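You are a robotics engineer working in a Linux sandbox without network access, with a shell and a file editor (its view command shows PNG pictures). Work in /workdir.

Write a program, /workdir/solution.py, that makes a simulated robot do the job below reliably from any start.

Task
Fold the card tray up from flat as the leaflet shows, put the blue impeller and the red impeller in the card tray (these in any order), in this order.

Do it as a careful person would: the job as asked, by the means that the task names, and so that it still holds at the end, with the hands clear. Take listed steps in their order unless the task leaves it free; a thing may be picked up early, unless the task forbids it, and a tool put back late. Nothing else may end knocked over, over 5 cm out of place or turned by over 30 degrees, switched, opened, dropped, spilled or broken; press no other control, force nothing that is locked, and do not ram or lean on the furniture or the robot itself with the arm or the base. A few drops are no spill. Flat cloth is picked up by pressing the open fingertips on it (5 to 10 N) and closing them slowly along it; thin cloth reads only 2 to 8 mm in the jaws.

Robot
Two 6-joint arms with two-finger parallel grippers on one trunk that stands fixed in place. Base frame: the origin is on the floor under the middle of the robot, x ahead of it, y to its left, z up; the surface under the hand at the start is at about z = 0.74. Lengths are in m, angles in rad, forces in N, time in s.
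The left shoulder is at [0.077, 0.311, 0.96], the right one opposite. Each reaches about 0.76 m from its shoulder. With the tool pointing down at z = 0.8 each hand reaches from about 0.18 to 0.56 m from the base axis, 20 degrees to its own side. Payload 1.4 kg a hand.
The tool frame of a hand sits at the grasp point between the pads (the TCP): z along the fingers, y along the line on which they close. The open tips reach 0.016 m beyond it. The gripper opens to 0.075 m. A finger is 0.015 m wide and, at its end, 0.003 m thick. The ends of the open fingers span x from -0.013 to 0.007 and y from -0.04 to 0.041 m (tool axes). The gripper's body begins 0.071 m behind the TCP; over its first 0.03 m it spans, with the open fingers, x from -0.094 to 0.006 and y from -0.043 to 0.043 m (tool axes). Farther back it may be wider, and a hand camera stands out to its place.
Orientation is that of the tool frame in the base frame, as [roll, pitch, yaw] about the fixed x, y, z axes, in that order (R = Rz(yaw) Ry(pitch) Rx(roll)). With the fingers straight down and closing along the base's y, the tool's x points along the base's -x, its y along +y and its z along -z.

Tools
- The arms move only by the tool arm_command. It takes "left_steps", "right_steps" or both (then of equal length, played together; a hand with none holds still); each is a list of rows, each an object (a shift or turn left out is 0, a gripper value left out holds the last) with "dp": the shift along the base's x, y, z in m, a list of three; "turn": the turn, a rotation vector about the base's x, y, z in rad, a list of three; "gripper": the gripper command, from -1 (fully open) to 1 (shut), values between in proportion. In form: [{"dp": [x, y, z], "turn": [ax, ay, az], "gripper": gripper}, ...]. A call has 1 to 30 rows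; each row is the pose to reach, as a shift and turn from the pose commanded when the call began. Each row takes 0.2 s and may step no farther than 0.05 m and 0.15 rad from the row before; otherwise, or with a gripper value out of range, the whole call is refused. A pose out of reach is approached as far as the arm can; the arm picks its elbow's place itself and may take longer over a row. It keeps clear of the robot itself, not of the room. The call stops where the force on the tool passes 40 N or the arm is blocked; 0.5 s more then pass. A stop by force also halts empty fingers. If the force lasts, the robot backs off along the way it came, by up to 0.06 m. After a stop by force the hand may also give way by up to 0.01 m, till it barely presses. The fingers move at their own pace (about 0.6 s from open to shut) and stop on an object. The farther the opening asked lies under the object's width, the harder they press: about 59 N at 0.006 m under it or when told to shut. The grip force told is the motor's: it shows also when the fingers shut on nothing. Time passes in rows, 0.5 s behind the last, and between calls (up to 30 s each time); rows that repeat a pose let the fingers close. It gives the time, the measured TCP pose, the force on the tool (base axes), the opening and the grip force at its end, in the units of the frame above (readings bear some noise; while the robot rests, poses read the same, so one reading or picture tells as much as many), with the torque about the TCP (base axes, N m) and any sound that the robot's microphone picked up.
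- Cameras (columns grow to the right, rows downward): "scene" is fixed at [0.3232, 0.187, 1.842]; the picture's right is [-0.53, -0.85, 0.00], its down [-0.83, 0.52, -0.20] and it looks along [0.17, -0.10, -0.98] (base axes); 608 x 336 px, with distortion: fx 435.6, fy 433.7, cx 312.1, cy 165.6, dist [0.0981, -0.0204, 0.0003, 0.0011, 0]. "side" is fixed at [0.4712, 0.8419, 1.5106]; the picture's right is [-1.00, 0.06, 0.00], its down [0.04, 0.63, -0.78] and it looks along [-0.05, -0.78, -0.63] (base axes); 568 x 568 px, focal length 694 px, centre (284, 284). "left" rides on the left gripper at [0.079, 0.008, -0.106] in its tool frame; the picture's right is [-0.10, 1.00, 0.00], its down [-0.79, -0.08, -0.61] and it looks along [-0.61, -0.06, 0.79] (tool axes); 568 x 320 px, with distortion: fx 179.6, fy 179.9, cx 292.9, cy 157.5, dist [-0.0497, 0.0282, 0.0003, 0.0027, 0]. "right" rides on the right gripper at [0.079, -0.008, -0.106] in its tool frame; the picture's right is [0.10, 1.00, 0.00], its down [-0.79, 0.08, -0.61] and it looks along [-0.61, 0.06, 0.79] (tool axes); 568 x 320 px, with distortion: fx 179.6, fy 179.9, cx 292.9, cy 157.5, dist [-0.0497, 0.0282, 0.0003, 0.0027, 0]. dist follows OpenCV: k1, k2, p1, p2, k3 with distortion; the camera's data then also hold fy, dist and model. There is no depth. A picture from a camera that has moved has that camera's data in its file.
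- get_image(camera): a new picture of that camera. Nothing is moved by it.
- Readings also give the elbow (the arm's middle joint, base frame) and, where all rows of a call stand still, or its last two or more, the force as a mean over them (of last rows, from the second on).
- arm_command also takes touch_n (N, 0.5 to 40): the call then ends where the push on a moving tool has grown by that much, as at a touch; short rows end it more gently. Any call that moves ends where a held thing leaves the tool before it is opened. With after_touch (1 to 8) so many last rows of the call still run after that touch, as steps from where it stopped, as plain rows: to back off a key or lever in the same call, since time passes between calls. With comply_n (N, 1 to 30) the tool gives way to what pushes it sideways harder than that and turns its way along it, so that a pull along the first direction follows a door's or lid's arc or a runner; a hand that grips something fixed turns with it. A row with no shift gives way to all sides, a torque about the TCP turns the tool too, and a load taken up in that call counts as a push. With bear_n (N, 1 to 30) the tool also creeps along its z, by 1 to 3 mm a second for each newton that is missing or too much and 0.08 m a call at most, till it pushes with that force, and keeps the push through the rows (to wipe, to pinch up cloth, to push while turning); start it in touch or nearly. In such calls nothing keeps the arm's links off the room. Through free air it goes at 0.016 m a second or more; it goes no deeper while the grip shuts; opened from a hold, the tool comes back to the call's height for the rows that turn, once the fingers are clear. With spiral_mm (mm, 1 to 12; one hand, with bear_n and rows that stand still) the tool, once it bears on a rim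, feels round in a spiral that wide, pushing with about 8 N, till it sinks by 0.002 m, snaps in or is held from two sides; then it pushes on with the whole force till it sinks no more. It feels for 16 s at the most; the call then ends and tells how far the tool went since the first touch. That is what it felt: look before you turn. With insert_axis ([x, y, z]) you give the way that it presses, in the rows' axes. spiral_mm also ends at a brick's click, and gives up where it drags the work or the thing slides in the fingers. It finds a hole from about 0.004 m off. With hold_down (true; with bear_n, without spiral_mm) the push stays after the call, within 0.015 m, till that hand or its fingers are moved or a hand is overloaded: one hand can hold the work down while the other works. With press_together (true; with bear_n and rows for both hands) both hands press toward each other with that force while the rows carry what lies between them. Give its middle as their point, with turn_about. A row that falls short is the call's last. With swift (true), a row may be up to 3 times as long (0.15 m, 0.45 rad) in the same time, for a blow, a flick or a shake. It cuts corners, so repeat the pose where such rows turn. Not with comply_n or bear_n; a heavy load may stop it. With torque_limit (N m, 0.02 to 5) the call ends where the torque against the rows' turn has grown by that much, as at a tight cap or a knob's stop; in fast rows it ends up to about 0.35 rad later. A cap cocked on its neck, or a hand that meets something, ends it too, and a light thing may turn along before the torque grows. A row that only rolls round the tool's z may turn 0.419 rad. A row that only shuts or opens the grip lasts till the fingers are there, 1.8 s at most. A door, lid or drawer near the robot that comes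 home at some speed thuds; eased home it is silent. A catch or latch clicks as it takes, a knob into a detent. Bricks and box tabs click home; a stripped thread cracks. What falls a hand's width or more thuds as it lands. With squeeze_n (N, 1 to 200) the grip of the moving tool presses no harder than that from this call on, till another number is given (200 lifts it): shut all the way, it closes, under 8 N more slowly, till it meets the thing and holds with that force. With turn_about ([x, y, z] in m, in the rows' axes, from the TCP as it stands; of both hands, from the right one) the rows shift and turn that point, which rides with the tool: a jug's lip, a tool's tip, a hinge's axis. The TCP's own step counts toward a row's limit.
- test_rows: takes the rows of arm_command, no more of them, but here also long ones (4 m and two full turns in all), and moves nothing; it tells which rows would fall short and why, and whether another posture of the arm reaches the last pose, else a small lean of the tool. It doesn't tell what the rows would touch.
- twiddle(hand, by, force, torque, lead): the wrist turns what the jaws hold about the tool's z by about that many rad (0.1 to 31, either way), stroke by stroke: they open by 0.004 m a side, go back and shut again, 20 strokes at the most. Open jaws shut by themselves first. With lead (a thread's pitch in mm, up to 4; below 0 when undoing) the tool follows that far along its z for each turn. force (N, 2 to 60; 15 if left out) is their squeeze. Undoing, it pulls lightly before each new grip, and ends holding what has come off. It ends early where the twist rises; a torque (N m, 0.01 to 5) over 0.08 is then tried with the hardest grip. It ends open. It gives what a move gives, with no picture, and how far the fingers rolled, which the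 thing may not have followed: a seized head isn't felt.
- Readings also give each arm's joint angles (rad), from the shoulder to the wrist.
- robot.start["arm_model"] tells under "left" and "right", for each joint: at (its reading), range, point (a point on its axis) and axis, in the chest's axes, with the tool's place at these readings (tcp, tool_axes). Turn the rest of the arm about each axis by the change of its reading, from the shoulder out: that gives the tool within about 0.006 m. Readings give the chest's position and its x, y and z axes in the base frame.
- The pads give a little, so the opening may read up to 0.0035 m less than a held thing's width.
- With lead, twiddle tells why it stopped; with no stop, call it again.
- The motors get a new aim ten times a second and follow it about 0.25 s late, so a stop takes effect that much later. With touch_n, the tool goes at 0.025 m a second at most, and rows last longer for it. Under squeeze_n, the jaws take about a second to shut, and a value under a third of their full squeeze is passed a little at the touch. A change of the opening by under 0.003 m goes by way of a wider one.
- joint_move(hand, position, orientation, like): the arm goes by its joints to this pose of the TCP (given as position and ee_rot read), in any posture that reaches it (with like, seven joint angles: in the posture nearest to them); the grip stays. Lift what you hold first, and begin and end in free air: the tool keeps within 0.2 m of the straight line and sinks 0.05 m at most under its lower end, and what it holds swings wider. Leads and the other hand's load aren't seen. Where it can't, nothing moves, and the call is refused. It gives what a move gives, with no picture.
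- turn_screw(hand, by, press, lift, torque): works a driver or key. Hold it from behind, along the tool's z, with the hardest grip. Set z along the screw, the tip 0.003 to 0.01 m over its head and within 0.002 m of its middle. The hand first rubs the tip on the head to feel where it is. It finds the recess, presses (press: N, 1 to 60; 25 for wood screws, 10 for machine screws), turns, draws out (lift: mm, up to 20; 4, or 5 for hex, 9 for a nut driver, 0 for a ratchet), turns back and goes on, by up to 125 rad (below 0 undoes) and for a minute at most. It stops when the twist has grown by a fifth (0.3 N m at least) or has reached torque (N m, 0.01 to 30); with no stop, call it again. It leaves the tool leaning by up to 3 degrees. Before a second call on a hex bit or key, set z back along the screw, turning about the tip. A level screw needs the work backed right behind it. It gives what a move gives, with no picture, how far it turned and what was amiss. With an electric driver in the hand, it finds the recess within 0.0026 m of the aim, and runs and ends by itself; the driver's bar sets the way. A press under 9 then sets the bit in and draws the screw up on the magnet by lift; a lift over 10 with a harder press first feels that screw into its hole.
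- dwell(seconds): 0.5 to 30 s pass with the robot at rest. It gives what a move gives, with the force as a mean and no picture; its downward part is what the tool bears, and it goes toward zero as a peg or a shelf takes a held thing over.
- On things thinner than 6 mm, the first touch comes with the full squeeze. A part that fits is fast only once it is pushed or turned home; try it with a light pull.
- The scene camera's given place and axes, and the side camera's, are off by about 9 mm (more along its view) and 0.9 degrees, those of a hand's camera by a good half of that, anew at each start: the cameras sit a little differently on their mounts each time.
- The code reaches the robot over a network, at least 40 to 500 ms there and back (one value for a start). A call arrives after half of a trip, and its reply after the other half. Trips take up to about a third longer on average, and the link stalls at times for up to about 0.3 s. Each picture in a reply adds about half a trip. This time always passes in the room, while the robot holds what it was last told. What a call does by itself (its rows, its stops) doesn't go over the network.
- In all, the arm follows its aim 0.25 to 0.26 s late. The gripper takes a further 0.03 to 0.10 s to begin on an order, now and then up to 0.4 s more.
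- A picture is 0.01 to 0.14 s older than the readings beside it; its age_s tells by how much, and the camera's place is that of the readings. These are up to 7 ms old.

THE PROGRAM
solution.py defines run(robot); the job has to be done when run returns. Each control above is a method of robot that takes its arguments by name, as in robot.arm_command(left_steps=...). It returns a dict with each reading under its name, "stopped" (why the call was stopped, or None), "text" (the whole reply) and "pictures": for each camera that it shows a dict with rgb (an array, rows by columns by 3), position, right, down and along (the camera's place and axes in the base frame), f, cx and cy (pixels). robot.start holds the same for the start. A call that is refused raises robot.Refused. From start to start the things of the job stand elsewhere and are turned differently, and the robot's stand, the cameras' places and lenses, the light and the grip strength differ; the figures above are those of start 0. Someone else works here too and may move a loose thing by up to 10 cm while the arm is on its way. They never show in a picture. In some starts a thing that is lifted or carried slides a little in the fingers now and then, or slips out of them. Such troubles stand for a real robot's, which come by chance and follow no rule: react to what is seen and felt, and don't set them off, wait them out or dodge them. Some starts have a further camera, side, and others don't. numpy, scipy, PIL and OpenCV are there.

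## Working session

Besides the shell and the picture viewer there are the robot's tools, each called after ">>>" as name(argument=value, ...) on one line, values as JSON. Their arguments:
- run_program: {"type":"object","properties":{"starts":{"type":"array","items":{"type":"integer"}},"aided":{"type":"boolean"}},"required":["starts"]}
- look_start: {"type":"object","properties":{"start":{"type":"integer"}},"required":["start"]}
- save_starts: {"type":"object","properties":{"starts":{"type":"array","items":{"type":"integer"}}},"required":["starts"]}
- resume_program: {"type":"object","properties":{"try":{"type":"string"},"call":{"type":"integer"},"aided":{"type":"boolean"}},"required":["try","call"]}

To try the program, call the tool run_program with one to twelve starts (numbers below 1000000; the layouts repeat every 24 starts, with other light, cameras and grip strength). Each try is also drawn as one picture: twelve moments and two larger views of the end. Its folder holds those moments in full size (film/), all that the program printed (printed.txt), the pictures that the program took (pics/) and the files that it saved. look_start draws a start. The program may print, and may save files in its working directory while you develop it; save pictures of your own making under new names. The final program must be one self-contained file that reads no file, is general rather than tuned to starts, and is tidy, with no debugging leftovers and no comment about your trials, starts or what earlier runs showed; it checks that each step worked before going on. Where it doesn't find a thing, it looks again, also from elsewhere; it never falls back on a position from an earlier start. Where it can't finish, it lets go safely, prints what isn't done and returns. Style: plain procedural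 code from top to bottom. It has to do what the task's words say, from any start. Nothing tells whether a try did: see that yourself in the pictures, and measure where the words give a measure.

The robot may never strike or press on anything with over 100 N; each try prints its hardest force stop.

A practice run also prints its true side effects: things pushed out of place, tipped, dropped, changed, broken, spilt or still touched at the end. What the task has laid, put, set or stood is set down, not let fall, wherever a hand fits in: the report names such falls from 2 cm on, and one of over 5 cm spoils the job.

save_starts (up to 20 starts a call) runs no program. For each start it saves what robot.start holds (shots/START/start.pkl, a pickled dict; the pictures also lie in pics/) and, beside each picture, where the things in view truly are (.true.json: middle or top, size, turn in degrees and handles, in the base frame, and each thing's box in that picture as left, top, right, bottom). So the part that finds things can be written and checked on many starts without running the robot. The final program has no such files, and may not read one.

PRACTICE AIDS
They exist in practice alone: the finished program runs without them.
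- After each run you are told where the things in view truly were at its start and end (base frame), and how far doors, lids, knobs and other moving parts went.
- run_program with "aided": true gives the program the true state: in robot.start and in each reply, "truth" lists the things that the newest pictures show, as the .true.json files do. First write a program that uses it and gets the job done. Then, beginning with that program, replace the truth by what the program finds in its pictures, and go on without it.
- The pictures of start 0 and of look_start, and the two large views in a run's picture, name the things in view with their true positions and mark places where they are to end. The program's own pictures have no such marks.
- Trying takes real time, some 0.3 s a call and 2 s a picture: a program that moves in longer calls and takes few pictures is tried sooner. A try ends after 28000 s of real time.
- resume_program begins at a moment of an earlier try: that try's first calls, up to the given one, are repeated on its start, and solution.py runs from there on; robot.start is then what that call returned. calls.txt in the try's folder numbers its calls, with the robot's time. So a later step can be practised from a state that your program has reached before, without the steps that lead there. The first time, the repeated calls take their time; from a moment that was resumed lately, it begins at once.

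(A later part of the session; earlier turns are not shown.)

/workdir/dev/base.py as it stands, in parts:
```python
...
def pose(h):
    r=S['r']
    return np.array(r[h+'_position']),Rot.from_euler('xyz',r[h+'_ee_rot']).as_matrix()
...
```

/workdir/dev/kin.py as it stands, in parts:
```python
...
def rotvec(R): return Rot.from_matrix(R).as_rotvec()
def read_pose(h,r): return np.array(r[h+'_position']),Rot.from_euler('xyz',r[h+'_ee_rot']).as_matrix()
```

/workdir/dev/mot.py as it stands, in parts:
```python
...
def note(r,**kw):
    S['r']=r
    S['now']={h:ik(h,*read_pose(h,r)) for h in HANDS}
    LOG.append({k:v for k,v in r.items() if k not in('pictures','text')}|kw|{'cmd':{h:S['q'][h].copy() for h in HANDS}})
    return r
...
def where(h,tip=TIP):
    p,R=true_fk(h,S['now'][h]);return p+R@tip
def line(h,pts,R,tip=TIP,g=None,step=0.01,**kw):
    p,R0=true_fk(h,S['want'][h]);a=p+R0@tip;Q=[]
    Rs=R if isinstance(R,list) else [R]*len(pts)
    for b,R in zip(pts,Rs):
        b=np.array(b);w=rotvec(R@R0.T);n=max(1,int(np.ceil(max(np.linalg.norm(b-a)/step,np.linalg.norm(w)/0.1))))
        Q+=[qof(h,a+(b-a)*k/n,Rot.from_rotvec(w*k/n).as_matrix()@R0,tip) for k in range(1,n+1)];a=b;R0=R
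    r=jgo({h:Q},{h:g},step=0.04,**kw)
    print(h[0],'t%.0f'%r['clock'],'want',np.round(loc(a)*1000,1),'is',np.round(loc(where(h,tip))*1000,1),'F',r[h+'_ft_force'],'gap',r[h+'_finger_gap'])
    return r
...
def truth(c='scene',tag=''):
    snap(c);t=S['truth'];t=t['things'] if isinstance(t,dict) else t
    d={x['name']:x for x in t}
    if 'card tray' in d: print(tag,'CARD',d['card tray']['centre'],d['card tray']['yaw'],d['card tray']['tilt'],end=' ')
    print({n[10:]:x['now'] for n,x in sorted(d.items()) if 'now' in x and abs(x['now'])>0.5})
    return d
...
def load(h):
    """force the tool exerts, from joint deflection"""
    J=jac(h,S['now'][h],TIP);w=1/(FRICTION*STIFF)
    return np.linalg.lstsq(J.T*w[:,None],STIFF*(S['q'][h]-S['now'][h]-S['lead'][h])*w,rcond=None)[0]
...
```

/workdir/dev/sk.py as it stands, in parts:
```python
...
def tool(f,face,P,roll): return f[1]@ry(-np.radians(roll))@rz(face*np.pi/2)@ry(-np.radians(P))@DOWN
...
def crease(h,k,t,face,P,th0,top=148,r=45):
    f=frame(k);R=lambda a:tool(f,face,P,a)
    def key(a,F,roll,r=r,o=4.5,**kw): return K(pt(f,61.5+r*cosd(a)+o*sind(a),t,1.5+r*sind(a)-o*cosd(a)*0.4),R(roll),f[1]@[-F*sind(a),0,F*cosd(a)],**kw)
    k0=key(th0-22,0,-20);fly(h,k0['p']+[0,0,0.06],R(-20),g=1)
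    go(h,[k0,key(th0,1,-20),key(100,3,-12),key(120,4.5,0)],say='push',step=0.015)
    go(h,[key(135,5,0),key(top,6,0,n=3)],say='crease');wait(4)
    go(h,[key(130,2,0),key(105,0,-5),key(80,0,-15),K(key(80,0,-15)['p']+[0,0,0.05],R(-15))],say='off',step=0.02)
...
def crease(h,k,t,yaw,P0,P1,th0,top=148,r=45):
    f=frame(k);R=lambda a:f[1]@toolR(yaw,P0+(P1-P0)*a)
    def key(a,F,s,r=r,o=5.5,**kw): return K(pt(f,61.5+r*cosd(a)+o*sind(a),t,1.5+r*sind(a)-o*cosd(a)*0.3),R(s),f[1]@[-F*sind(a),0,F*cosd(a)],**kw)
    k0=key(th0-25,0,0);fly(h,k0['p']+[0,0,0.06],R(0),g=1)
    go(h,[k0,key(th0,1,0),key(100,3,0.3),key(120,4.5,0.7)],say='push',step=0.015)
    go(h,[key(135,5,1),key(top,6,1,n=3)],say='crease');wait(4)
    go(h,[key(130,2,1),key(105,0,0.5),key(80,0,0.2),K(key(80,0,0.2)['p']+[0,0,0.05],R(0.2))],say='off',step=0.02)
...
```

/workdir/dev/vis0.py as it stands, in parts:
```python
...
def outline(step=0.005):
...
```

View /workdir/v/b.png

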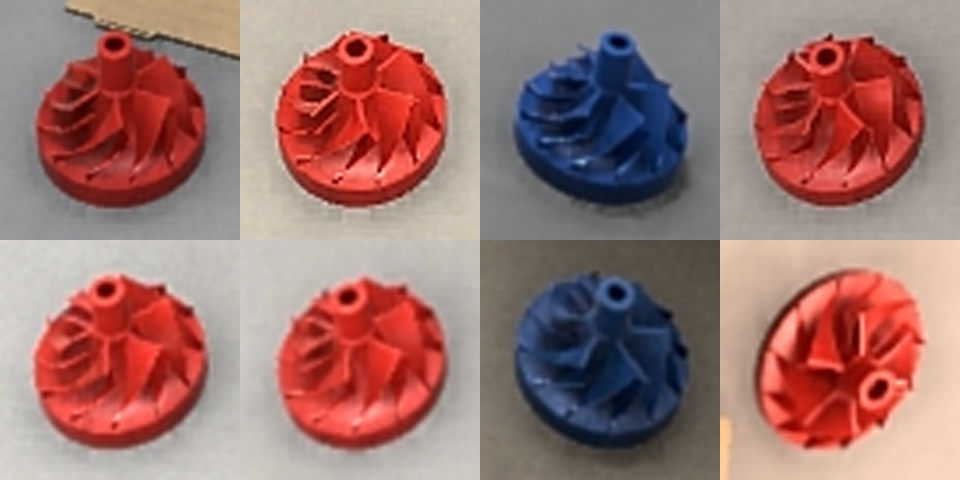

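```bash
mkdir -p /workdir/src; cd /workdir/src; cat > a_kin.py <<'E'
"""Fold the card tray as the leaflet shows, then put both impellers into it.

Lengths are in metres and angles in radians, except in the hand paths, which
are written in millimetres and degrees in the frame of one side of the tray.
"""
import itertools

import cv2
import numpy as np
from scipy.ndimage import map_coordinates
from scipy.optimize import least_squares
from scipy.spatial.transform import Rotation

HANDS = ('left', 'right')
OTHER = {'left': 'right', 'right': 'left'}
TABLE = 0.74
UP = np.array([0.0, 0.0, 1.0])

S = {}  # all that the program knows about the robot and the things


class Trouble(Exception):
    """A step did not go as it should."""


# ---------------------------------------------------------------- the arms

SHOULDER = {'left': np.array([0.06, 0.3, 0.96]), 'right': np.array([0.06, -0.3, 0.96])}
UPPER_ARM, FOREARM, FOREARM_BEND = 0.264, np.hypot(0.245, 0.06), np.arctan2(0.06, 0.245)
LINKS = np.array([[0, 0, 0], [0.02, 0, 0], [0, 0, 0.264], [0.245, 0, 0.06], [0, 0, -0.074], [0, 0, 0]])
AXES = (2, 1, 1, 1, 0, 2)
ZERO = np.array([0, 0, np.pi / 2, np.pi / 2, 0, 0])
WRIST = np.array([-0.044, 0, -0.1663])  # in the tool frame
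DOWN = np.diag([-1.0, 1.0, -1.0])
LOW = np.array([-2.5, -1.5359, 0.0349, -1.5359, -1.5359, -2.0595])
HIGH = np.array([2.5, 2.0595, 3.0543, 1.5359, 1.5359, 2.0595])
STIFFNESS = np.array([80, 80, 80, 10, 10, 10.0])
STICTION = np.array([0.005, 0.015, 0.010, 0.009, 0.008, 0.008])
SAG = np.array([0, 0.0007, 0.0003, 0.009, 0.009, 0])  # bending that the motors don't read, rad per N m
MASSES = ((1, (0, 0, 0.13), 1.47), (2, (0.12, 0, 0.055), 0.98), (3, (0, 0, -0.05), 0.47),
          (4, (0, 0, -0.01), 0.4), (5, (0, 0, -0.07), 0.7))
# Errors of an arm: joint offsets, place of its foot, shift and turn of its camera, share of sag.
ARM_ERROR = np.array([0.02] * 3 + [0.035] * 3 + [0.003] * 3 + [0.004] * 3 + [0.008] * 3 + [0.3])


def sind(a):
    return np.sin(np.radians(a))


def cosd(a):
    return np.cos(np.radians(a))


def unit(v):
    return v / (np.linalg.norm(v, axis=-1, keepdims=True) + 1e-12)


def rot(axis, angle):
    c, s = np.cos(angle), np.sin(angle)
    i, j = (axis + 1) % 3, (axis + 2) % 3
    R = np.zeros(np.shape(angle) + (3, 3))
    R[..., axis, axis], R[..., i, i], R[..., j, j], R[..., i, j], R[..., j, i] = 1, c, c, -s, s
    return R


def turn(vector):
    return Rotation.from_rotvec(vector).as_matrix()


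def turn_between(R0, R1):
    return Rotation.from_matrix(R1 @ np.swapaxes(R0, -1, -2)).as_rotvec()


def apply(R, v):
    return (R @ np.asarray(v, float)[..., None])[..., 0]


def facing(yaw, pitch, roll=0):
    """Fingers down, the hand heading along yaw with its tips pitched ahead (degrees)."""
    return rot(2, np.radians(yaw)) @ rot(1, -np.radians(pitch)) @ rot(0, np.radians(roll)) @ DOWN


def links(hand, q):
    """Place and axes of each joint, and last of the tool."""
    p, R, frames = SHOULDER[hand], np.eye(3), []
    for j in range(6):
        p = p + R @ LINKS[j]
        R = R @ rot(AXES[j], q[..., j] - ZERO[j])
        frames.append((p, R))
    return frames + [(p - R @ DOWN @ WRIST, R @ DOWN)]


def solve(hand, p, R):
    """Joint angles for a tool pose, and the length that the arm has to spare."""
    w = p + R @ WRIST - SHOULDER[hand]
    yaw = np.arctan2(w[..., 1], w[..., 0])
    M = rot(2, -yaw) @ R @ DOWN
    pitch = np.arctan2(M[..., 0, 2], M[..., 2, 2])
    r = np.hypot(w[..., 0], w[..., 1]) - 0.02 + 0.074 * np.sin(pitch)
    z = w[..., 2] + 0.074 * np.cos(pitch)
    d = np.hypot(r, z)
    lift = np.arctan2(r, z) - np.arccos(np.clip((UPPER_ARM**2 + d * d - FOREARM**2) / (2 * UPPER_ARM * d), -1, 1))
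    elbow = np.arccos(np.clip((d * d - UPPER_ARM**2 - FOREARM**2) / (2 * UPPER_ARM * FOREARM), -1, 1)) + FOREARM_BEND
    q = [yaw, lift, elbow, pitch - lift - elbow + np.pi,
         -np.arcsin(np.clip(M[..., 1, 2], -1, 1)), np.arctan2(M[..., 1, 0], M[..., 1, 1])]
    return np.stack(q, -1), UPPER_ARM + FOREARM - d


def jacobian(hand, q, tip):
    frames = links(hand, q)
    point = frames[6][0] + frames[6][1] @ tip
    return np.array([np.cross(R[:, axis], point - p) for (p, R), axis in zip(frames, AXES)]).T


def joint_error(hand, q, error):
    """How far the joints truly stand from their readings."""
    frames = links(hand, q)
    weight = np.zeros(q.shape)
    for link, centre, mass in MASSES:
        for j in range(1, min(link, 4) + 1):
            lever = frames[link][0] + frames[link][1] @ centre - frames[j][0]
            axis = frames[j][1][..., AXES[j]]
            weight[..., j] += 9.81 * mass * (axis[..., 1] * lever[..., 0] - axis[..., 0] * lever[..., 1])
    return error[:6] + (1 + error[15]) * SAG * weight


def true_pose(hand, q, error=None):
    error = S['error'][hand] if error is None else error
    p, R = links(hand, q + joint_error(hand, q, error))[6]
    return p + error[6:9], R


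def true_joints(hand, p, R):
    """The readings at which the tool truly has this pose."""
    error = S['error'][hand]
    q, spare = solve(hand, p - error[6:9], R)
    q = q - joint_error(hand, q, error)
    if np.any(spare < 0) or np.any(q < LOW) or np.any(q > HIGH):
        raise Trouble(f'the {hand} hand cannot reach there')
    return q


def read_pose(hand, reply):
    return np.array(reply[hand + '_position']), Rotation.from_euler('xyz', reply[hand + '_ee_rot']).as_matrix()


def hand_balls(p, R, gap):
    """Balls that cover a hand: their middles and radii."""
    y = gap * 500
    balls = np.array([[-2, y, 10, 7], [-2, -y, 10, 7], [-20, y + 6, -30, 22], [-20, -y - 6, -30, 22],
                      [-84, 36, -83, 14], [-84, -36, -83, 14], [-4, 36, -83, 14], [-4, -36, -83, 14],
                      [82, 0, -110, 20], [-44, 0, -120, 42], [-44, 0, -180, 45]]) / 1000
    return p[..., None, :] + balls[:, :3] @ np.swapaxes(R, -1, -2), balls[:, 3]


def arm_balls(hand, q, gap):
    frames = links(hand, q)
    middles, radii = hand_balls(*true_pose(hand, q), gap)
    arm = np.concatenate([np.linspace(frames[j][0], frames[j + 1][0], n) for j, n in ((1, 7), (2, 7), (3, 2))])
    return np.concatenate([middles, arm]), np.concatenate([radii, np.full(len(arm), 0.05)])


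E
cat > b_card.py <<'E'
# ---------------------------------------------------------------- the card and the cameras
# The sides of the tray are numbered 0 to 3; 0 and 2 are its ends. In the frame
# of a side, n points out of the tray and t along that side. The tray's state
# is one vector: x, y and yaw, then the angle of each crease.

WALL = {1: 3, 3: 4}
EAR = {(0, 1): 5, (0, -1): 6, (2, 1): 7, (2, -1): 8}  # by end, and by the sign of t
OUTER, TOP, INNER = {0: 9, 2: 10}, {0: 11, 2: 12}, {0: 13, 2: 14}
HALF_WIDTH, WALL_HEIGHT, EAR_CREASE = 61.5, 58.0, 94.9  # mm
OUTER_CREASE, TOP_CREASE, INNER_CREASE, FLAP_END = 98.2, 156.4, 163.1, 219.0


def side_axes(side):
    return rot(2, side * np.pi / 2)


def card_panels():
    """For each panel: its parent, a point and the axis of its crease, and its flat outline."""
    def panel(parent, side, outline):
        corners = np.c_[outline, np.zeros(len(outline))] @ side_axes(side).T / 1000
        return parent, corners[0], side_axes(side) @ [0, -1, 0], corners

    def strip(n0, t0, n1, t1):
        return [(n0, -t0), (n1, -t1), (n1, t1), (n0, t0)]

    panels = {2: panel(None, 0, strip(-OUTER_CREASE, HALF_WIDTH, OUTER_CREASE, HALF_WIDTH))}
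    for side, index in WALL.items():
        panels[index] = panel(2, side, strip(HALF_WIDTH, EAR_CREASE, HALF_WIDTH + WALL_HEIGHT, EAR_CREASE))
    ear = np.array([(EAR_CREASE, 63.5), (152.5, 64.5), (152.5, 101), (127.5, 115.2), (EAR_CREASE, 117.7)])
    for (end, sign), index in EAR.items():
        panels[index] = panel(WALL[(end + sign) % 4], end, (ear * [1, sign])[::sign])
    for end in (0, 2):
        panels[OUTER[end]] = panel(2, end, strip(OUTER_CREASE, 62.7, TOP_CREASE, 62.7))
        panels[TOP[end]] = panel(OUTER[end], end, strip(TOP_CREASE, 59.3, INNER_CREASE, 59.1))
        panels[INNER[end]] = panel(TOP[end], end, strip(INNER_CREASE, 59.1, FLAP_END, 55.7))
    return panels


def card_rim():
    """Points along the panels' edges: panel, flat place, outward normal, and whether it is a cut edge."""
    rim = []
    for index, (_, _, _, corners) in PANELS.items():
        for edge, (a, b) in enumerate(zip(corners, np.roll(corners, -1, 0))):
            count = int(np.linalg.norm(b - a) / 0.006)
            for point in np.linspace(a, b, count + 2)[1:-1]:
                tab = abs(point[0]) > 0.218 and 0.017 < abs(point[1]) < 0.047
                cut = index != 2 and edge < len(corners) - 1 and not (index in WALL.values() and edge != 1)
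                if not tab:
                    rim.append((index, point, unit(np.cross(b - a, UP)), cut))
    return [np.array(column) for column in zip(*rim)]


PANELS = card_panels()
RIM_PANEL, RIM_POINT, RIM_NORMAL, RIM_CUT = card_rim()


def panel_frames(tray):
    R, p = np.zeros((15, 3, 3)), np.zeros((15, 3))
    for index, (parent, point, axis, _) in PANELS.items():
        if parent is None:
            R[index], p[index] = rot(2, tray[2]), (tray[0], tray[1], TABLE + 0.0015)
        else:
            R[index] = R[parent] @ turn(axis * tray[index])
            p[index] = p[parent] + (R[parent] - R[index]) @ point
    return R, p


def rim_points(tray, flat=RIM_POINT, panel=RIM_PANEL):
    R, p = panel_frames(tray)
    return apply(R[panel], flat) + p[panel]


def first_hit(tray, eye, points):
    """Where the rays from the eye first meet the card, as a share of the way to the points."""
    R, p = panel_frames(tray)
    first = np.full(len(points), np.inf)
    for index, (_, _, _, corners) in PANELS.items():
        start, way = (eye - p[index]) @ R[index], (points - eye) @ R[index]
        share = -start[2] / np.where(abs(way[:, 2]) < 1e-9, 1e-9, way[:, 2])
        normals = unit(np.cross(np.roll(corners, -1, 0) - corners, UP))
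        inside = ((start + way * share[:, None]) @ normals.T < (corners * normals).sum(1) + 0.0012).all(1)
        first = np.where(inside & (share > 0), np.minimum(first, share), first)
    return first


def project(view, points):
    local = (points - view['p']) @ view['R']
    depth = np.maximum(local[..., 2], 1e-3)
    x, y = local[..., 0] / depth, local[..., 1] / depth
    k1, k2, p1, p2, k3 = view['dist']
    r2 = np.minimum(x * x + y * y, 4)
    gain = 1 + r2 * (k1 + r2 * (k2 + r2 * k3))
    return np.stack([x * gain + 2 * p1 * x * y + p2 * (r2 + 2 * x * x),
                     y * gain + p1 * (r2 + 2 * y * y) + 2 * p2 * x * y], -1) * view['f'] + view['c']


def sample(image, pixels, outside=0.0):
    return map_coordinates(image, [pixels[..., 1], pixels[..., 0]], order=1, cval=outside)


def shifted(view, change):
    return {**view, 'p': view['p'] + change[:3], 'R': turn(change[3:6]) @ view['R']}


def camera_pose(hand, q, error):
    p, R = true_pose(hand, q, error)
    place, axes = S['mount'][hand]
    return p + R @ (place + error[9:12]), R @ turn(error[12:15]) @ axes


def picture_pose(picture):
    axes = np.array([picture['right'], picture['down'], picture['along']]).T
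    return np.array(picture['position'], float), Rotation.from_matrix(axes).as_matrix()


def paint_hull(mask, view, points, value=0):
    points = points[(points - view['p']) @ view['R'][:, 2] > 0.01]
    if len(points) > 2:
        cv2.fillConvexPoly(mask, cv2.convexHull(np.clip(project(view, points), -5000, 5000).astype(np.int32)), value)


def box_points(xs, ys, zs):
    return np.array(list(itertools.product(xs, ys, zs)), float)


def unhidden(view, camera):
    """Mask of the pixels that the robot does not cover."""
    mask = np.ones(view['rgb'].shape[:2], np.uint8)
    for hand in HANDS:
        p, R = true_pose(hand, S['now'][hand])
        y = finger_gap(hand) * 500
        for sign in (1, -1):
            finger = np.r_[box_points((-9, 8), (y - 2, y + 5), [18]), box_points((-60, 9), (y - 2, y + 25), [-55])]
            paint_hull(mask, view, p + finger * [1, sign, 1] @ R.T / 1000)
        paint_hull(mask, view, p + box_points((-97, 9), (-52, 52), (-55, -135)) @ R.T / 1000)
        if hand != camera:
            middles, radii = arm_balls(hand, S['now'][hand], 0)
            for middle, radius in zip(middles[8:], radii[8:]):
                paint_hull(mask, view, middle + 1.25 * radius * unit(box_points(*[(-1, 0, 1)] * 3)))
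    if camera not in HANDS:
        paint_hull(mask, view, box_points((-0.16, 0.16), (-0.41, 0.41), (0.76, 0.83)))
    return cv2.erode(mask, np.ones((7, 7), np.uint8), borderValue=0).astype(np.float32)


def make_view(camera, picture):
    """A picture with the camera's corrected pose and the colour planes used below."""
    p, R = picture_pose(picture)
    view = {'p': p, 'R': R, 'rgb': np.asarray(picture['rgb']), 'c': np.array([picture['cx'], picture['cy']]),
            'f': np.array([picture['f'], picture.get('fy', picture['f'])]), 'dist': picture.get('dist', [0] * 5)}
    if camera in HANDS:
        place, axes = S['mount'][camera]
        view['q'] = solve(camera, p - R @ axes.T @ place, R @ axes.T)[0]
        view['p'], view['R'] = camera_pose(camera, view['q'], S['error'][camera])
    else:
        view = shifted(view, S['error'][camera])
    view['log'] = np.log(cv2.GaussianBlur(view['rgb'].astype(np.float32), (0, 0), 0.6) + 6)
    view['tan'] = view['log'][..., 0] - view['log'][..., 2]
    view['free'] = unhidden(view, camera)
    return view


def contour(view, tray):
    """The card's visible edges: rim index, flat place, way outward, and whether the table lies behind."""
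    R, p = panel_frames(tray)
    R, p = R[RIM_PANEL], p[RIM_PANEL]
    normal, face = apply(R, RIM_NORMAL), R[:, :, 2]
    ray = apply(R, RIM_POINT) + p - view['p']
    out = unit(np.cross(np.cross(normal, face), ray))
    out *= np.sign((out * normal).sum(1))[:, None]
    flat = RIM_POINT + 0.0015 * np.sign((out * face).sum(1))[:, None] * UP
    points = apply(R, flat) + p
    far = np.linalg.norm(ray, axis=1)
    reach = np.maximum(0.005, 2.5 * far / view['f'][0])[:, None]
    behind = first_hit(tray, view['p'], points + out * reach)
    seen = (np.minimum(behind, first_hit(tray, view['p'], points + out * 0.002)) > 1 - 0.004 / far)
    seen &= ray @ view['R'][:, 2] > 0.03
    return np.flatnonzero(seen), flat[seen], out[seen], np.isinf(behind[seen])


def profiles(view, plane, points, out, offsets):
    """Values across the edges at these pixel offsets, with the edges' pixels and normals."""
    pixels = project(view, points)
    along = unit(project(view, points + 0.001 * unit(np.cross(out, points - view['p']))) - pixels)
    normal = along[:, ::-1] * [1, -1]
    normal *= np.sign(((project(view, points + 0.001 * out) - pixels) * normal).sum(1))[:, None]
    spots = pixels[:, None] + normal[:, None] * offsets[:, None]
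    values = sum(sample(plane, spots + step * along[:, None]) for step in (-1, 0, 1)) / 3
    return values, sample(view['free'], spots) > 0.99, pixels, normal


def search_tray(view, tray, xs, ys, yaws):
    """The pose on this grid at which the card's outline has most tan inside and least outside."""
    index, flat, out, bare = contour(view, tray)
    points = rim_points(tray, flat, RIM_PANEL[index])[bare][::3] - [tray[0], tray[1], 0]
    out = out[bare][::3] * 0.013
    tan = cv2.GaussianBlur(view['tan'], (0, 0), 0.004 * view['f'][0] / (view['p'][2] - TABLE))
    places = box_points(xs, ys, [0])
    best = (-np.inf, tray[:3])
    for yaw in yaws:
        spin = rot(2, yaw - tray[2]).T
        inner, outer = (project(view, places[:, None] + (points + sign * out) @ spin) for sign in (-1, 1))
        weight = sample(view['free'], inner) * sample(view['free'], outer)
        score = (np.clip(sample(tan, inner) - sample(tan, outer), -0.25, 0.25) * weight).mean(1)
        if score.max() > best[0]:
            best = (score.max(), np.r_[places[score.argmax(), :2], yaw])
    return np.r_[best[1], tray[3:]]


def fit_outline(view, tray, spread, widths=(14, 10, 7, 5, 3, 3)):
    """Fit the tray's state and the camera's pose, each within its spread, to the card's outline.

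    Gives the state, the camera's change, the information on that change, and
    the share of the expected outline that was found."""
    free = np.flatnonzero(spread > 0)
    start = np.r_[tray, np.zeros(6)]
    x = start.copy()
    for width in widths:
        camera = shifted(view, x[15:])
        index, flat, out, bare = contour(camera, x[:15])
        flat, panel, out = flat[bare], RIM_PANEL[index][bare], out[bare]
        offsets = np.arange(-width - 2, width + 2.1, 0.5)
        tan, clear, pixels, normal = profiles(camera, view['tan'], rim_points(x[:15], flat, panel), out, offsets)
        drop = (tan[:, :-4] - tan[:, 4:]) * (clear[:, :-4] & clear[:, 4:])
        offsets, rows = offsets[2:-2], np.arange(len(drop))
        peak = np.clip(np.argmax(drop * np.exp(-0.5 * (offsets / width)**2), 1), 1, len(offsets) - 2)
        a, b, c = drop[rows, peak - 1], drop[rows, peak], drop[rows, peak + 1]
        found = offsets[peak] + 0.25 * np.clip((a - c) / np.minimum(a - 2 * b + c, -1e-6), -2, 2)
        expected = clear[:, abs(np.arange(clear.shape[1]) - clear.shape[1] // 2) <= 6].all(1)
        good = expected & (b > 0.07)
        if good.sum() < 20:
            return tray, np.zeros(6), np.zeros((6, 6)), 0.0
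        target = (pixels + normal * found[:, None])[good]

        def misfit(x):
            model = project(shifted(view, x[15:]), rim_points(x[:15], flat[good], panel[good]))
            return ((model - target) * normal[good]).sum(1)

        for _ in range(3):
            miss = misfit(x)
            J = np.stack([(misfit(x + 1e-5 * np.eye(21)[j]) - miss) / 1e-5 for j in free], 1)
            weight = 1 / (1 + (miss / max(0.6, width / 5))**2)
            information = J.T @ (J * weight[:, None])
            x[free] -= np.linalg.solve(information + np.diag(spread[free]**-2.0),
                                       J.T @ (weight * miss) + (x - start)[free] / spread[free]**2)
    return x[:15], x[15:], information[-6:, -6:], (abs(misfit(x)) < 1.2).sum() / max(expected.sum(), 60)


def scan_crease(view, tray, index, degrees):
    """The angle of one crease at which the cut edges beyond it show best in the picture."""
    moving = [index] + [child for child, panel in PANELS.items() if panel[0] == index]
    moving += [child for child, panel in PANELS.items() if panel[0] in moving[1:]]
    scores = []
    for angle in degrees:
        trial = tray.copy()
        trial[index] = np.radians(angle)
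        rim, flat, out, bare = contour(view, trial)
        own = np.isin(RIM_PANEL[rim], moving) & RIM_CUT[rim]
        points = rim_points(trial, flat[own], RIM_PANEL[rim][own])
        offsets = np.arange(-2.0, 2.1)
        tan, clear, _, _ = profiles(view, view['tan'], points, out[own], offsets)
        light = profiles(view, view['log'][..., 1], points, out[own], offsets)[0]
        edge = np.where(bare[own], (tan[:, :3] - tan[:, 2:]).max(1), abs(light[:, :3] - light[:, 2:]).max(1))
        clear = clear.all(1)
        scores.append((np.clip(edge, 0, 0.2) - 0.06)[clear].sum() / (clear.sum() + 6))
    return np.radians(degrees[int(np.argmax(scores))]), max(scores)


E
cat > c_map.py <<'E'
# ---------------------------------------------------------------- the table and what stands on it

CELL = 0.005
MAP_X, MAP_Y = np.arange(0.05, 1.05, CELL), np.arange(-0.75, 0.75, CELL)
MAP_POINTS = box_points(MAP_X, MAP_Y, [TABLE]).reshape(len(MAP_X), len(MAP_Y), 3)
LEAFLET_HALF_WIDTH, LEAFLET_DEPTH, LEAFLET_HEIGHT = 0.21, 0.193, 0.265
IMPELLER = ((0.0, 0.028), (0.008, 0.028), (0.027, 0.017), (0.028, 0.0055), (0.047, 0.0055))  # height, radius


def map_value(grid, points):
    i = np.clip(((points[..., 0] - MAP_X[0]) / CELL + 0.5).astype(int), 0, len(MAP_X) - 1)
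    j = np.clip(((points[..., 1] - MAP_Y[0]) / CELL + 0.5).astype(int), 0, len(MAP_Y) - 1)
    return grid[i, j]


def depth_in(mask):
    return cv2.distanceTransform(mask.astype(np.uint8), cv2.DIST_L2, 5) * CELL


def table_colour(view, tray):
    """Logarithmic colour of the table around the card."""
    index, flat, out, bare = contour(view, tray)
    pixels = project(view, (rim_points(tray, flat, RIM_PANEL[index]) + 0.015 * out)[bare])
    pixels = pixels[sample(view['free'], pixels) > 0.99]
    return np.array([np.median(sample(view['log'][..., c], pixels)) for c in range(3)])


def find_leaflet(view, tray):
    """The middle of the leaflet's front foot and the way it faces: a bright, leaning sheet on the grey table."""
    white = np.clip(view['log'].min(-1) - table_colour(view, tray).min(), 0, 0.3) * view['free']
    slope = np.array([-LEAFLET_DEPTH / 2, 0, LEAFLET_HEIGHT]) / np.hypot(LEAFLET_DEPTH / 2, LEAFLET_HEIGHT)
    ts, ups = np.linspace(-0.2, 0.2, 17)[:, None] * [0, 1, 0], np.linspace(0.015, 0.15, 6)[:, None] * slope
    edge = np.array([0, LEAFLET_HALF_WIDTH, 0])
    inner = np.r_[ts + 0.009 * slope, ups + 0.955 * edge, ups - 0.955 * edge]
    outer = np.r_[ts + [0.009, 0, 0], ups + 1.05 * edge, ups - 1.05 * edge]
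    places = box_points(np.arange(0.35, 0.95, 0.008), np.arange(-0.5, 0.5, 0.008), [TABLE])
    best = (0, None)
    for yaw in np.radians(np.arange(100, 260, 3)):
        ahead = (tray[:2] - places[:, :2]) @ [np.cos(yaw), np.sin(yaw)]
        near = places[(ahead > 0.09) & (np.linalg.norm(places[:, :2] - tray[:2], axis=1) < 0.45)]
        pixels = [project(view, near[:, None] + points @ rot(2, yaw).T) for points in (inner, outer)]
        score = ((sample(white, pixels[0]) - sample(white, pixels[1])) * sample(view['free'], pixels[1])).mean(1)
        if len(near) and score.max() > best[0]:
            best = (score.max(), np.r_[near[score.argmax(), :2], yaw])
    return best[1] if best[0] > 0.04 else None


def leaflet_distance(points):
    x, y, yaw = S['leaflet']
    local = (points - [x, y, TABLE]) @ rot(2, yaw)
    half = LEAFLET_DEPTH / 2
    slant = ((abs(local[..., 0] + half) - half) * LEAFLET_HEIGHT + local[..., 2] * half) / np.hypot(half, LEAFLET_HEIGHT)
    beyond = np.maximum(abs(local[..., 1]) - LEAFLET_HALF_WIDTH, local[..., 2] - LEAFLET_HEIGHT)
    return np.where((slant > 0) & (beyond > 0), np.hypot(slant, beyond), np.maximum(slant, beyond))


def colour_mask(view, colour):
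    red, green, blue = np.moveaxis(view['log'], -1, 0)
    if colour == 'red':
        return (red - green > 0.55) & (red - green > 2.2 * (green - blue))
    return (blue - red > 0.3) & (blue - green > 0.12)


def impeller_mask(view, place):
    mask = np.zeros(view['rgb'].shape[:2], np.uint8)
    circle = rot(2, np.linspace(0, 2 * np.pi, 25))[:, :, 0]
    rings = [project(view, place + height * UP + radius * circle) for height, radius in IMPELLER]
    for pair in zip(rings, rings[1:]):
        corners = np.clip(np.concatenate(pair), -2000, 2000)
        cv2.fillConvexPoly(mask, cv2.convexHull(np.round(corners * 16).astype(np.int32)), 1, shift=4)
    return mask > 0


def find_impeller(view, colour, near, within):
    """Where the impeller of that colour stands near a place, and how well its outline fits; None if unseen."""
    count, labels, stats, middles = cv2.connectedComponentsWithStats(colour_mask(view, colour).astype(np.uint8))
    free, best = view['free'] > 0.5, None
    for label in range(1, count):
        if stats[label, cv2.CC_STAT_AREA] < 30:
            continue
        ray = view['R'] @ np.r_[(middles[label] - view['c']) / view['f'], 1]
        place = view['p'] + ray * (TABLE + 0.015 - view['p'][2]) / min(ray[2], -0.05) - 0.015 * UP
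        if np.linalg.norm(place[:2] - near[:2]) > within + 0.05:
            continue
        blob, match = (labels == label) & free, 0
        for _ in range(5):
            model = impeller_mask(view, place) & free
            if min(model.sum(), blob.sum()) < 20:
                break
            match = (model & blob).sum() / (model | blob).sum() * min(1, 1.6 * model.sum() / impeller_mask(view, place).sum())
            slope = (project(view, place + 0.001 * np.eye(3)[:2]) - project(view, place)).T / 0.001
            miss = (np.argwhere(blob).mean(0) - np.argwhere(model).mean(0))[::-1]
            place = place + np.r_[np.linalg.lstsq(slope, miss, rcond=None)[0], 0]
        if match > 0.4 and np.linalg.norm(place[:2] - near[:2]) < within and (best is None or match > best[1]):
            best = (place, match)
    return best


def map_table(view, tray):
    """Chart how far each spot lies inside the table's edge, and how far from things that stand on the table."""
    pixels = project(view, MAP_POINTS)
    colour = np.stack([sample(view['log'][..., c], pixels) for c in range(3)], -1) - table_colour(view, tray)
    seen = sample(view['free'], pixels) > 0.99
    card = np.isfinite(first_hit(tray, view['p'], MAP_POINTS.reshape(-1, 3))).reshape(seen.shape)
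    contrast = np.median((colour[..., 0] - colour[..., 2])[card & seen])
    grey = seen & (np.ptp(colour, axis=-1) < 0.4 * contrast) & (colour[..., 1] > -0.55) & (colour[..., 1] < 0.3)
    grey &= leaflet_distance(MAP_POINTS) > 0
    _, labels = cv2.connectedComponents(cv2.morphologyEx(grey.astype(np.uint8), cv2.MORPH_OPEN, np.ones((5, 5))))
    around = labels[(depth_in(~card) < 0.04) & (labels > 0)]
    top = np.isin(labels, np.flatnonzero(np.bincount(around) > 0.1 * len(around)))
    top &= np.linalg.norm(MAP_POINTS[..., :2] - tray[:2], axis=-1) < 0.55
    table = np.zeros(seen.shape, np.uint8)
    cv2.fillConvexPoly(table, cv2.convexHull(np.argwhere(top)[:, ::-1].astype(np.int32)), 1)
    S['inside'] = depth_in(table) - depth_in(1 - table)
    clutter = seen & ~grey & (S['inside'] > 0.015) & (depth_in(~card) > 0.012) & (leaflet_distance(MAP_POINTS) > 0.015)
    for name in ('red', 'blue'):
        if name in S['impeller']:
            shadow = cv2.dilate(impeller_mask(view, S['impeller'][name]).astype(np.float32), np.ones((13, 13)))
            clutter &= sample(shadow, pixels) == 0
    S['clutter'] = depth_in(1 - cv2.morphologyEx(clutter.astype(np.uint8), cv2.MORPH_OPEN, np.ones((3, 3))))


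E
cat > /workdir/dev/t_map.py <<'E'
import pickle,json,glob,sys,time
ns={};exec(''.join(open('/workdir/src/'+f).read() for f in('a_kin.py','b_card.py','c_map.py')),ns);globals().update(ns)
np.set_printoptions(precision=3,suppress=True,linewidth=200)
ns['finger_gap']=lambda h:S['reply'][h+'_finger_gap']
T=[]
for i in map(int,sys.argv[1:]):
    st=pickle.load(open(f'/workdir/shots/{i}/start.pkl','rb'));tr={}
    for f in glob.glob(f'/workdir/shots/{i}/pics/*.true.json'):
        for x in json.load(open(f))['things']: tr[x['name']]=x
    S['reply']=st;S['error']={h:np.zeros(16) for h in HANDS}|{'scene':np.zeros(6)};S['now']={h:solve(h,*read_pose(h,st))[0] for h in HANDS};S['impeller']={}
    t0=time.time();v=make_view('scene',st['pictures']['scene'])
    tray=search_tray(v,np.r_[0.45,0,np.pi/2,np.zeros(12)],np.arange(0.26,0.7,0.015),np.arange(-0.33,0.33,0.015),np.radians(np.arange(0,180,6)))
    tray,_,_,q=fit_outline(v,tray,np.r_[0.03,0.03,0.2,np.zeros(12),[0.005]*3,[0.001]*3],(6,4,3,3));t1=time.time()
    c=tr['card tray'];e=np.r_[(tray[:2]-c['centre'][:2])*1000,(np.degrees(tray[2])-c['yaw']+90)%180-90]
    S['leaflet']=L=find_leaflet(v,tray);t2=time.time();out=[]
    for n in('red','blue'):
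        r=find_impeller(v,n,tray,0.6)
        if r:S['impeller'][n]=r[0];out+=[np.round((r[0][:2]-tr[n+' impeller']['centre'][:2])*1000-e[:2]),round(r[1],2)]
        else:out+=[None]
    print(i,'card',np.round(e),round(q,2),'leaf',L,*out,'t %.1f %.1f'%(t1-t0,t2-t1))
    if L is None:continue
    map_table(v,tray)
    px=project(v,MAP_POINTS);im=np.stack([sample(v['rgb'][...,c].astype(float)*(0.5+0.5*v['free']),px) for c in(2,1,0)],-1).astype(np.uint8)
    im[abs(S['inside'])<0.006]=(0,255,0);im[(S['clutter']>0)&(S['clutter']<0.008)]=(255,0,255);im[abs(leaflet_distance(MAP_POINTS))<0.003]=(0,0,255)
    T.append(cv2.putText(im[::-1,::-1].copy(),str(i),(3,15),0,0.5,(255,255,0),2))
while len(T)%6:T.append(T[0]*0)
cv2.imwrite('/workdir/v/a.png',np.vstack([np.hstack(T[i:i+6]) for i in range(0,len(T),6)]))
E
cd /workdir; python3 dev/t_map.py $(seq 0 23)
```

```text
0 card [ 2. 25.  0.] 0.79 leaf [ 0.582 -0.228  2.374] [4. 2.] 0.83 [0. 0.] 0.92 t 0.5 0.9
1 card [13. 13. -1.] 0.97 leaf [0.678 0.1   3.211] [2. 0.] 0.7 [-4.  3.] 0.86 t 0.5 0.8
2 card [-5.  5. -0.] 0.96 leaf [ 0.622 -0.076  2.531] [-0. -1.] 0.8 None t 0.5 0.8
3 card [-11.   1.   0.] 1.0 leaf [ 0.582 -0.252  2.321] [11.  4.] 0.89 None t 0.5 0.8
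4 card [-2.  6. -1.] 1.0 leaf [ 0.638 -0.028  3.159] None [-2.  1.] 0.92 t 0.5 0.8
5 card [10. 12. -0.] 1.0 leaf [ 0.678 -0.084  2.635] [2. 4.] 0.75 [ 2. -0.] 0.84 t 0.5 0.8
6 card [ 7. 18.  0.] 0.97 leaf [0.686 0.116 3.159] [ 1. -7.] 0.73 [3. 3.] 0.89 t 0.4 0.8
7 card [13. 17. -0.] 1.0 leaf [ 0.638 -0.116  2.583] [7. 1.] 0.91 [ 3. -5.] 0.9 t 0.5 0.8
8 card [  9. -11.   0.] 1.0 leaf [ 0.654 -0.196  2.321] [2. 0.] 0.78 None t 0.4 0.8
9 card [  4. -12.   0.] 0.97 leaf [ 0.622 -0.204  2.164] [-10.  -3.] 0.83 [-7.  6.] 0.92 t 0.5 0.8
10 card [-20.  16.   1.] 0.99 leaf [0.55  0.084 3.159] None [-4.  4.] 0.84 t 0.5 0.8
11 card [14. -3. -0.] 1.0 leaf [ 0.686 -0.116  2.321] [ 6. -1.] 0.78 [ 1. -3.] 0.96 t 0.4 0.9
12 card [ 8. 10.  0.] 1.0 leaf [ 0.686 -0.076  3.107] [-7.  2.] 0.8 [ 2. -1.] 0.87 t 0.5 0.8
13 card [ 8.  8. -1.] 1.0 leaf [ 0.614 -0.164  2.164] [ 7. -3.] 0.88 None t 0.5 0.9
14 card [-9.  8. -0.] 1.0 leaf [ 0.606 -0.188  2.374] [ 5. -0.] 0.84 [-1. -2.] 0.8 t 0.5 0.9
15 card [10. -6.  0.] 1.0 leaf [0.654 0.108 3.159] [-2.  1.] 0.72 [1. 0.] 0.96 t 0.5 0.8
16 card [25.  9.  0.] 1.0 leaf [ 0.654 -0.02   3.159] None [-1.  2.] 0.88 t 0.5 0.9
17 card [-1. 15.  1.] 0.99 leaf [ 0.614 -0.18   2.321] [-4.  0.] 0.75 [ 4. 13.] 0.81 t 0.5 0.8
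18 card [ 1. 15. -0.] 1.0 leaf [ 0.614 -0.172  2.478] [5. 4.] 0.87 [ 3. -3.] 0.98 t 0.5 0.9
19 card [-18.  -8.   1.] 1.0 leaf [ 0.59  -0.172  2.531] [-5.  2.] 0.77 [2. 1.] 0.92 t 0.5 0.8
20 card [-1. 20. -1.] 1.0 leaf [ 0.646 -0.076  2.583] [-0. -1.] 0.86 None t 0.4 0.8
21 card [13.  4. -0.] 1.0 leaf [ 0.654 -0.148  2.321] [ 3. -1.] 0.89 None t 0.5 0.9
22 card [22. 13. -1.] 1.0 leaf [ 0.63  -0.284  2.374] [9. 0.] 0.77 [-1. -2.] 0.79 t 0.4 0.8
23 card [16.  9. -1.] 0.85 leaf [ 0.654 -0.068  2.374] [ 7. -1.] 0.73 [-6. -3.] 0.75 t 0.5 0.8
```

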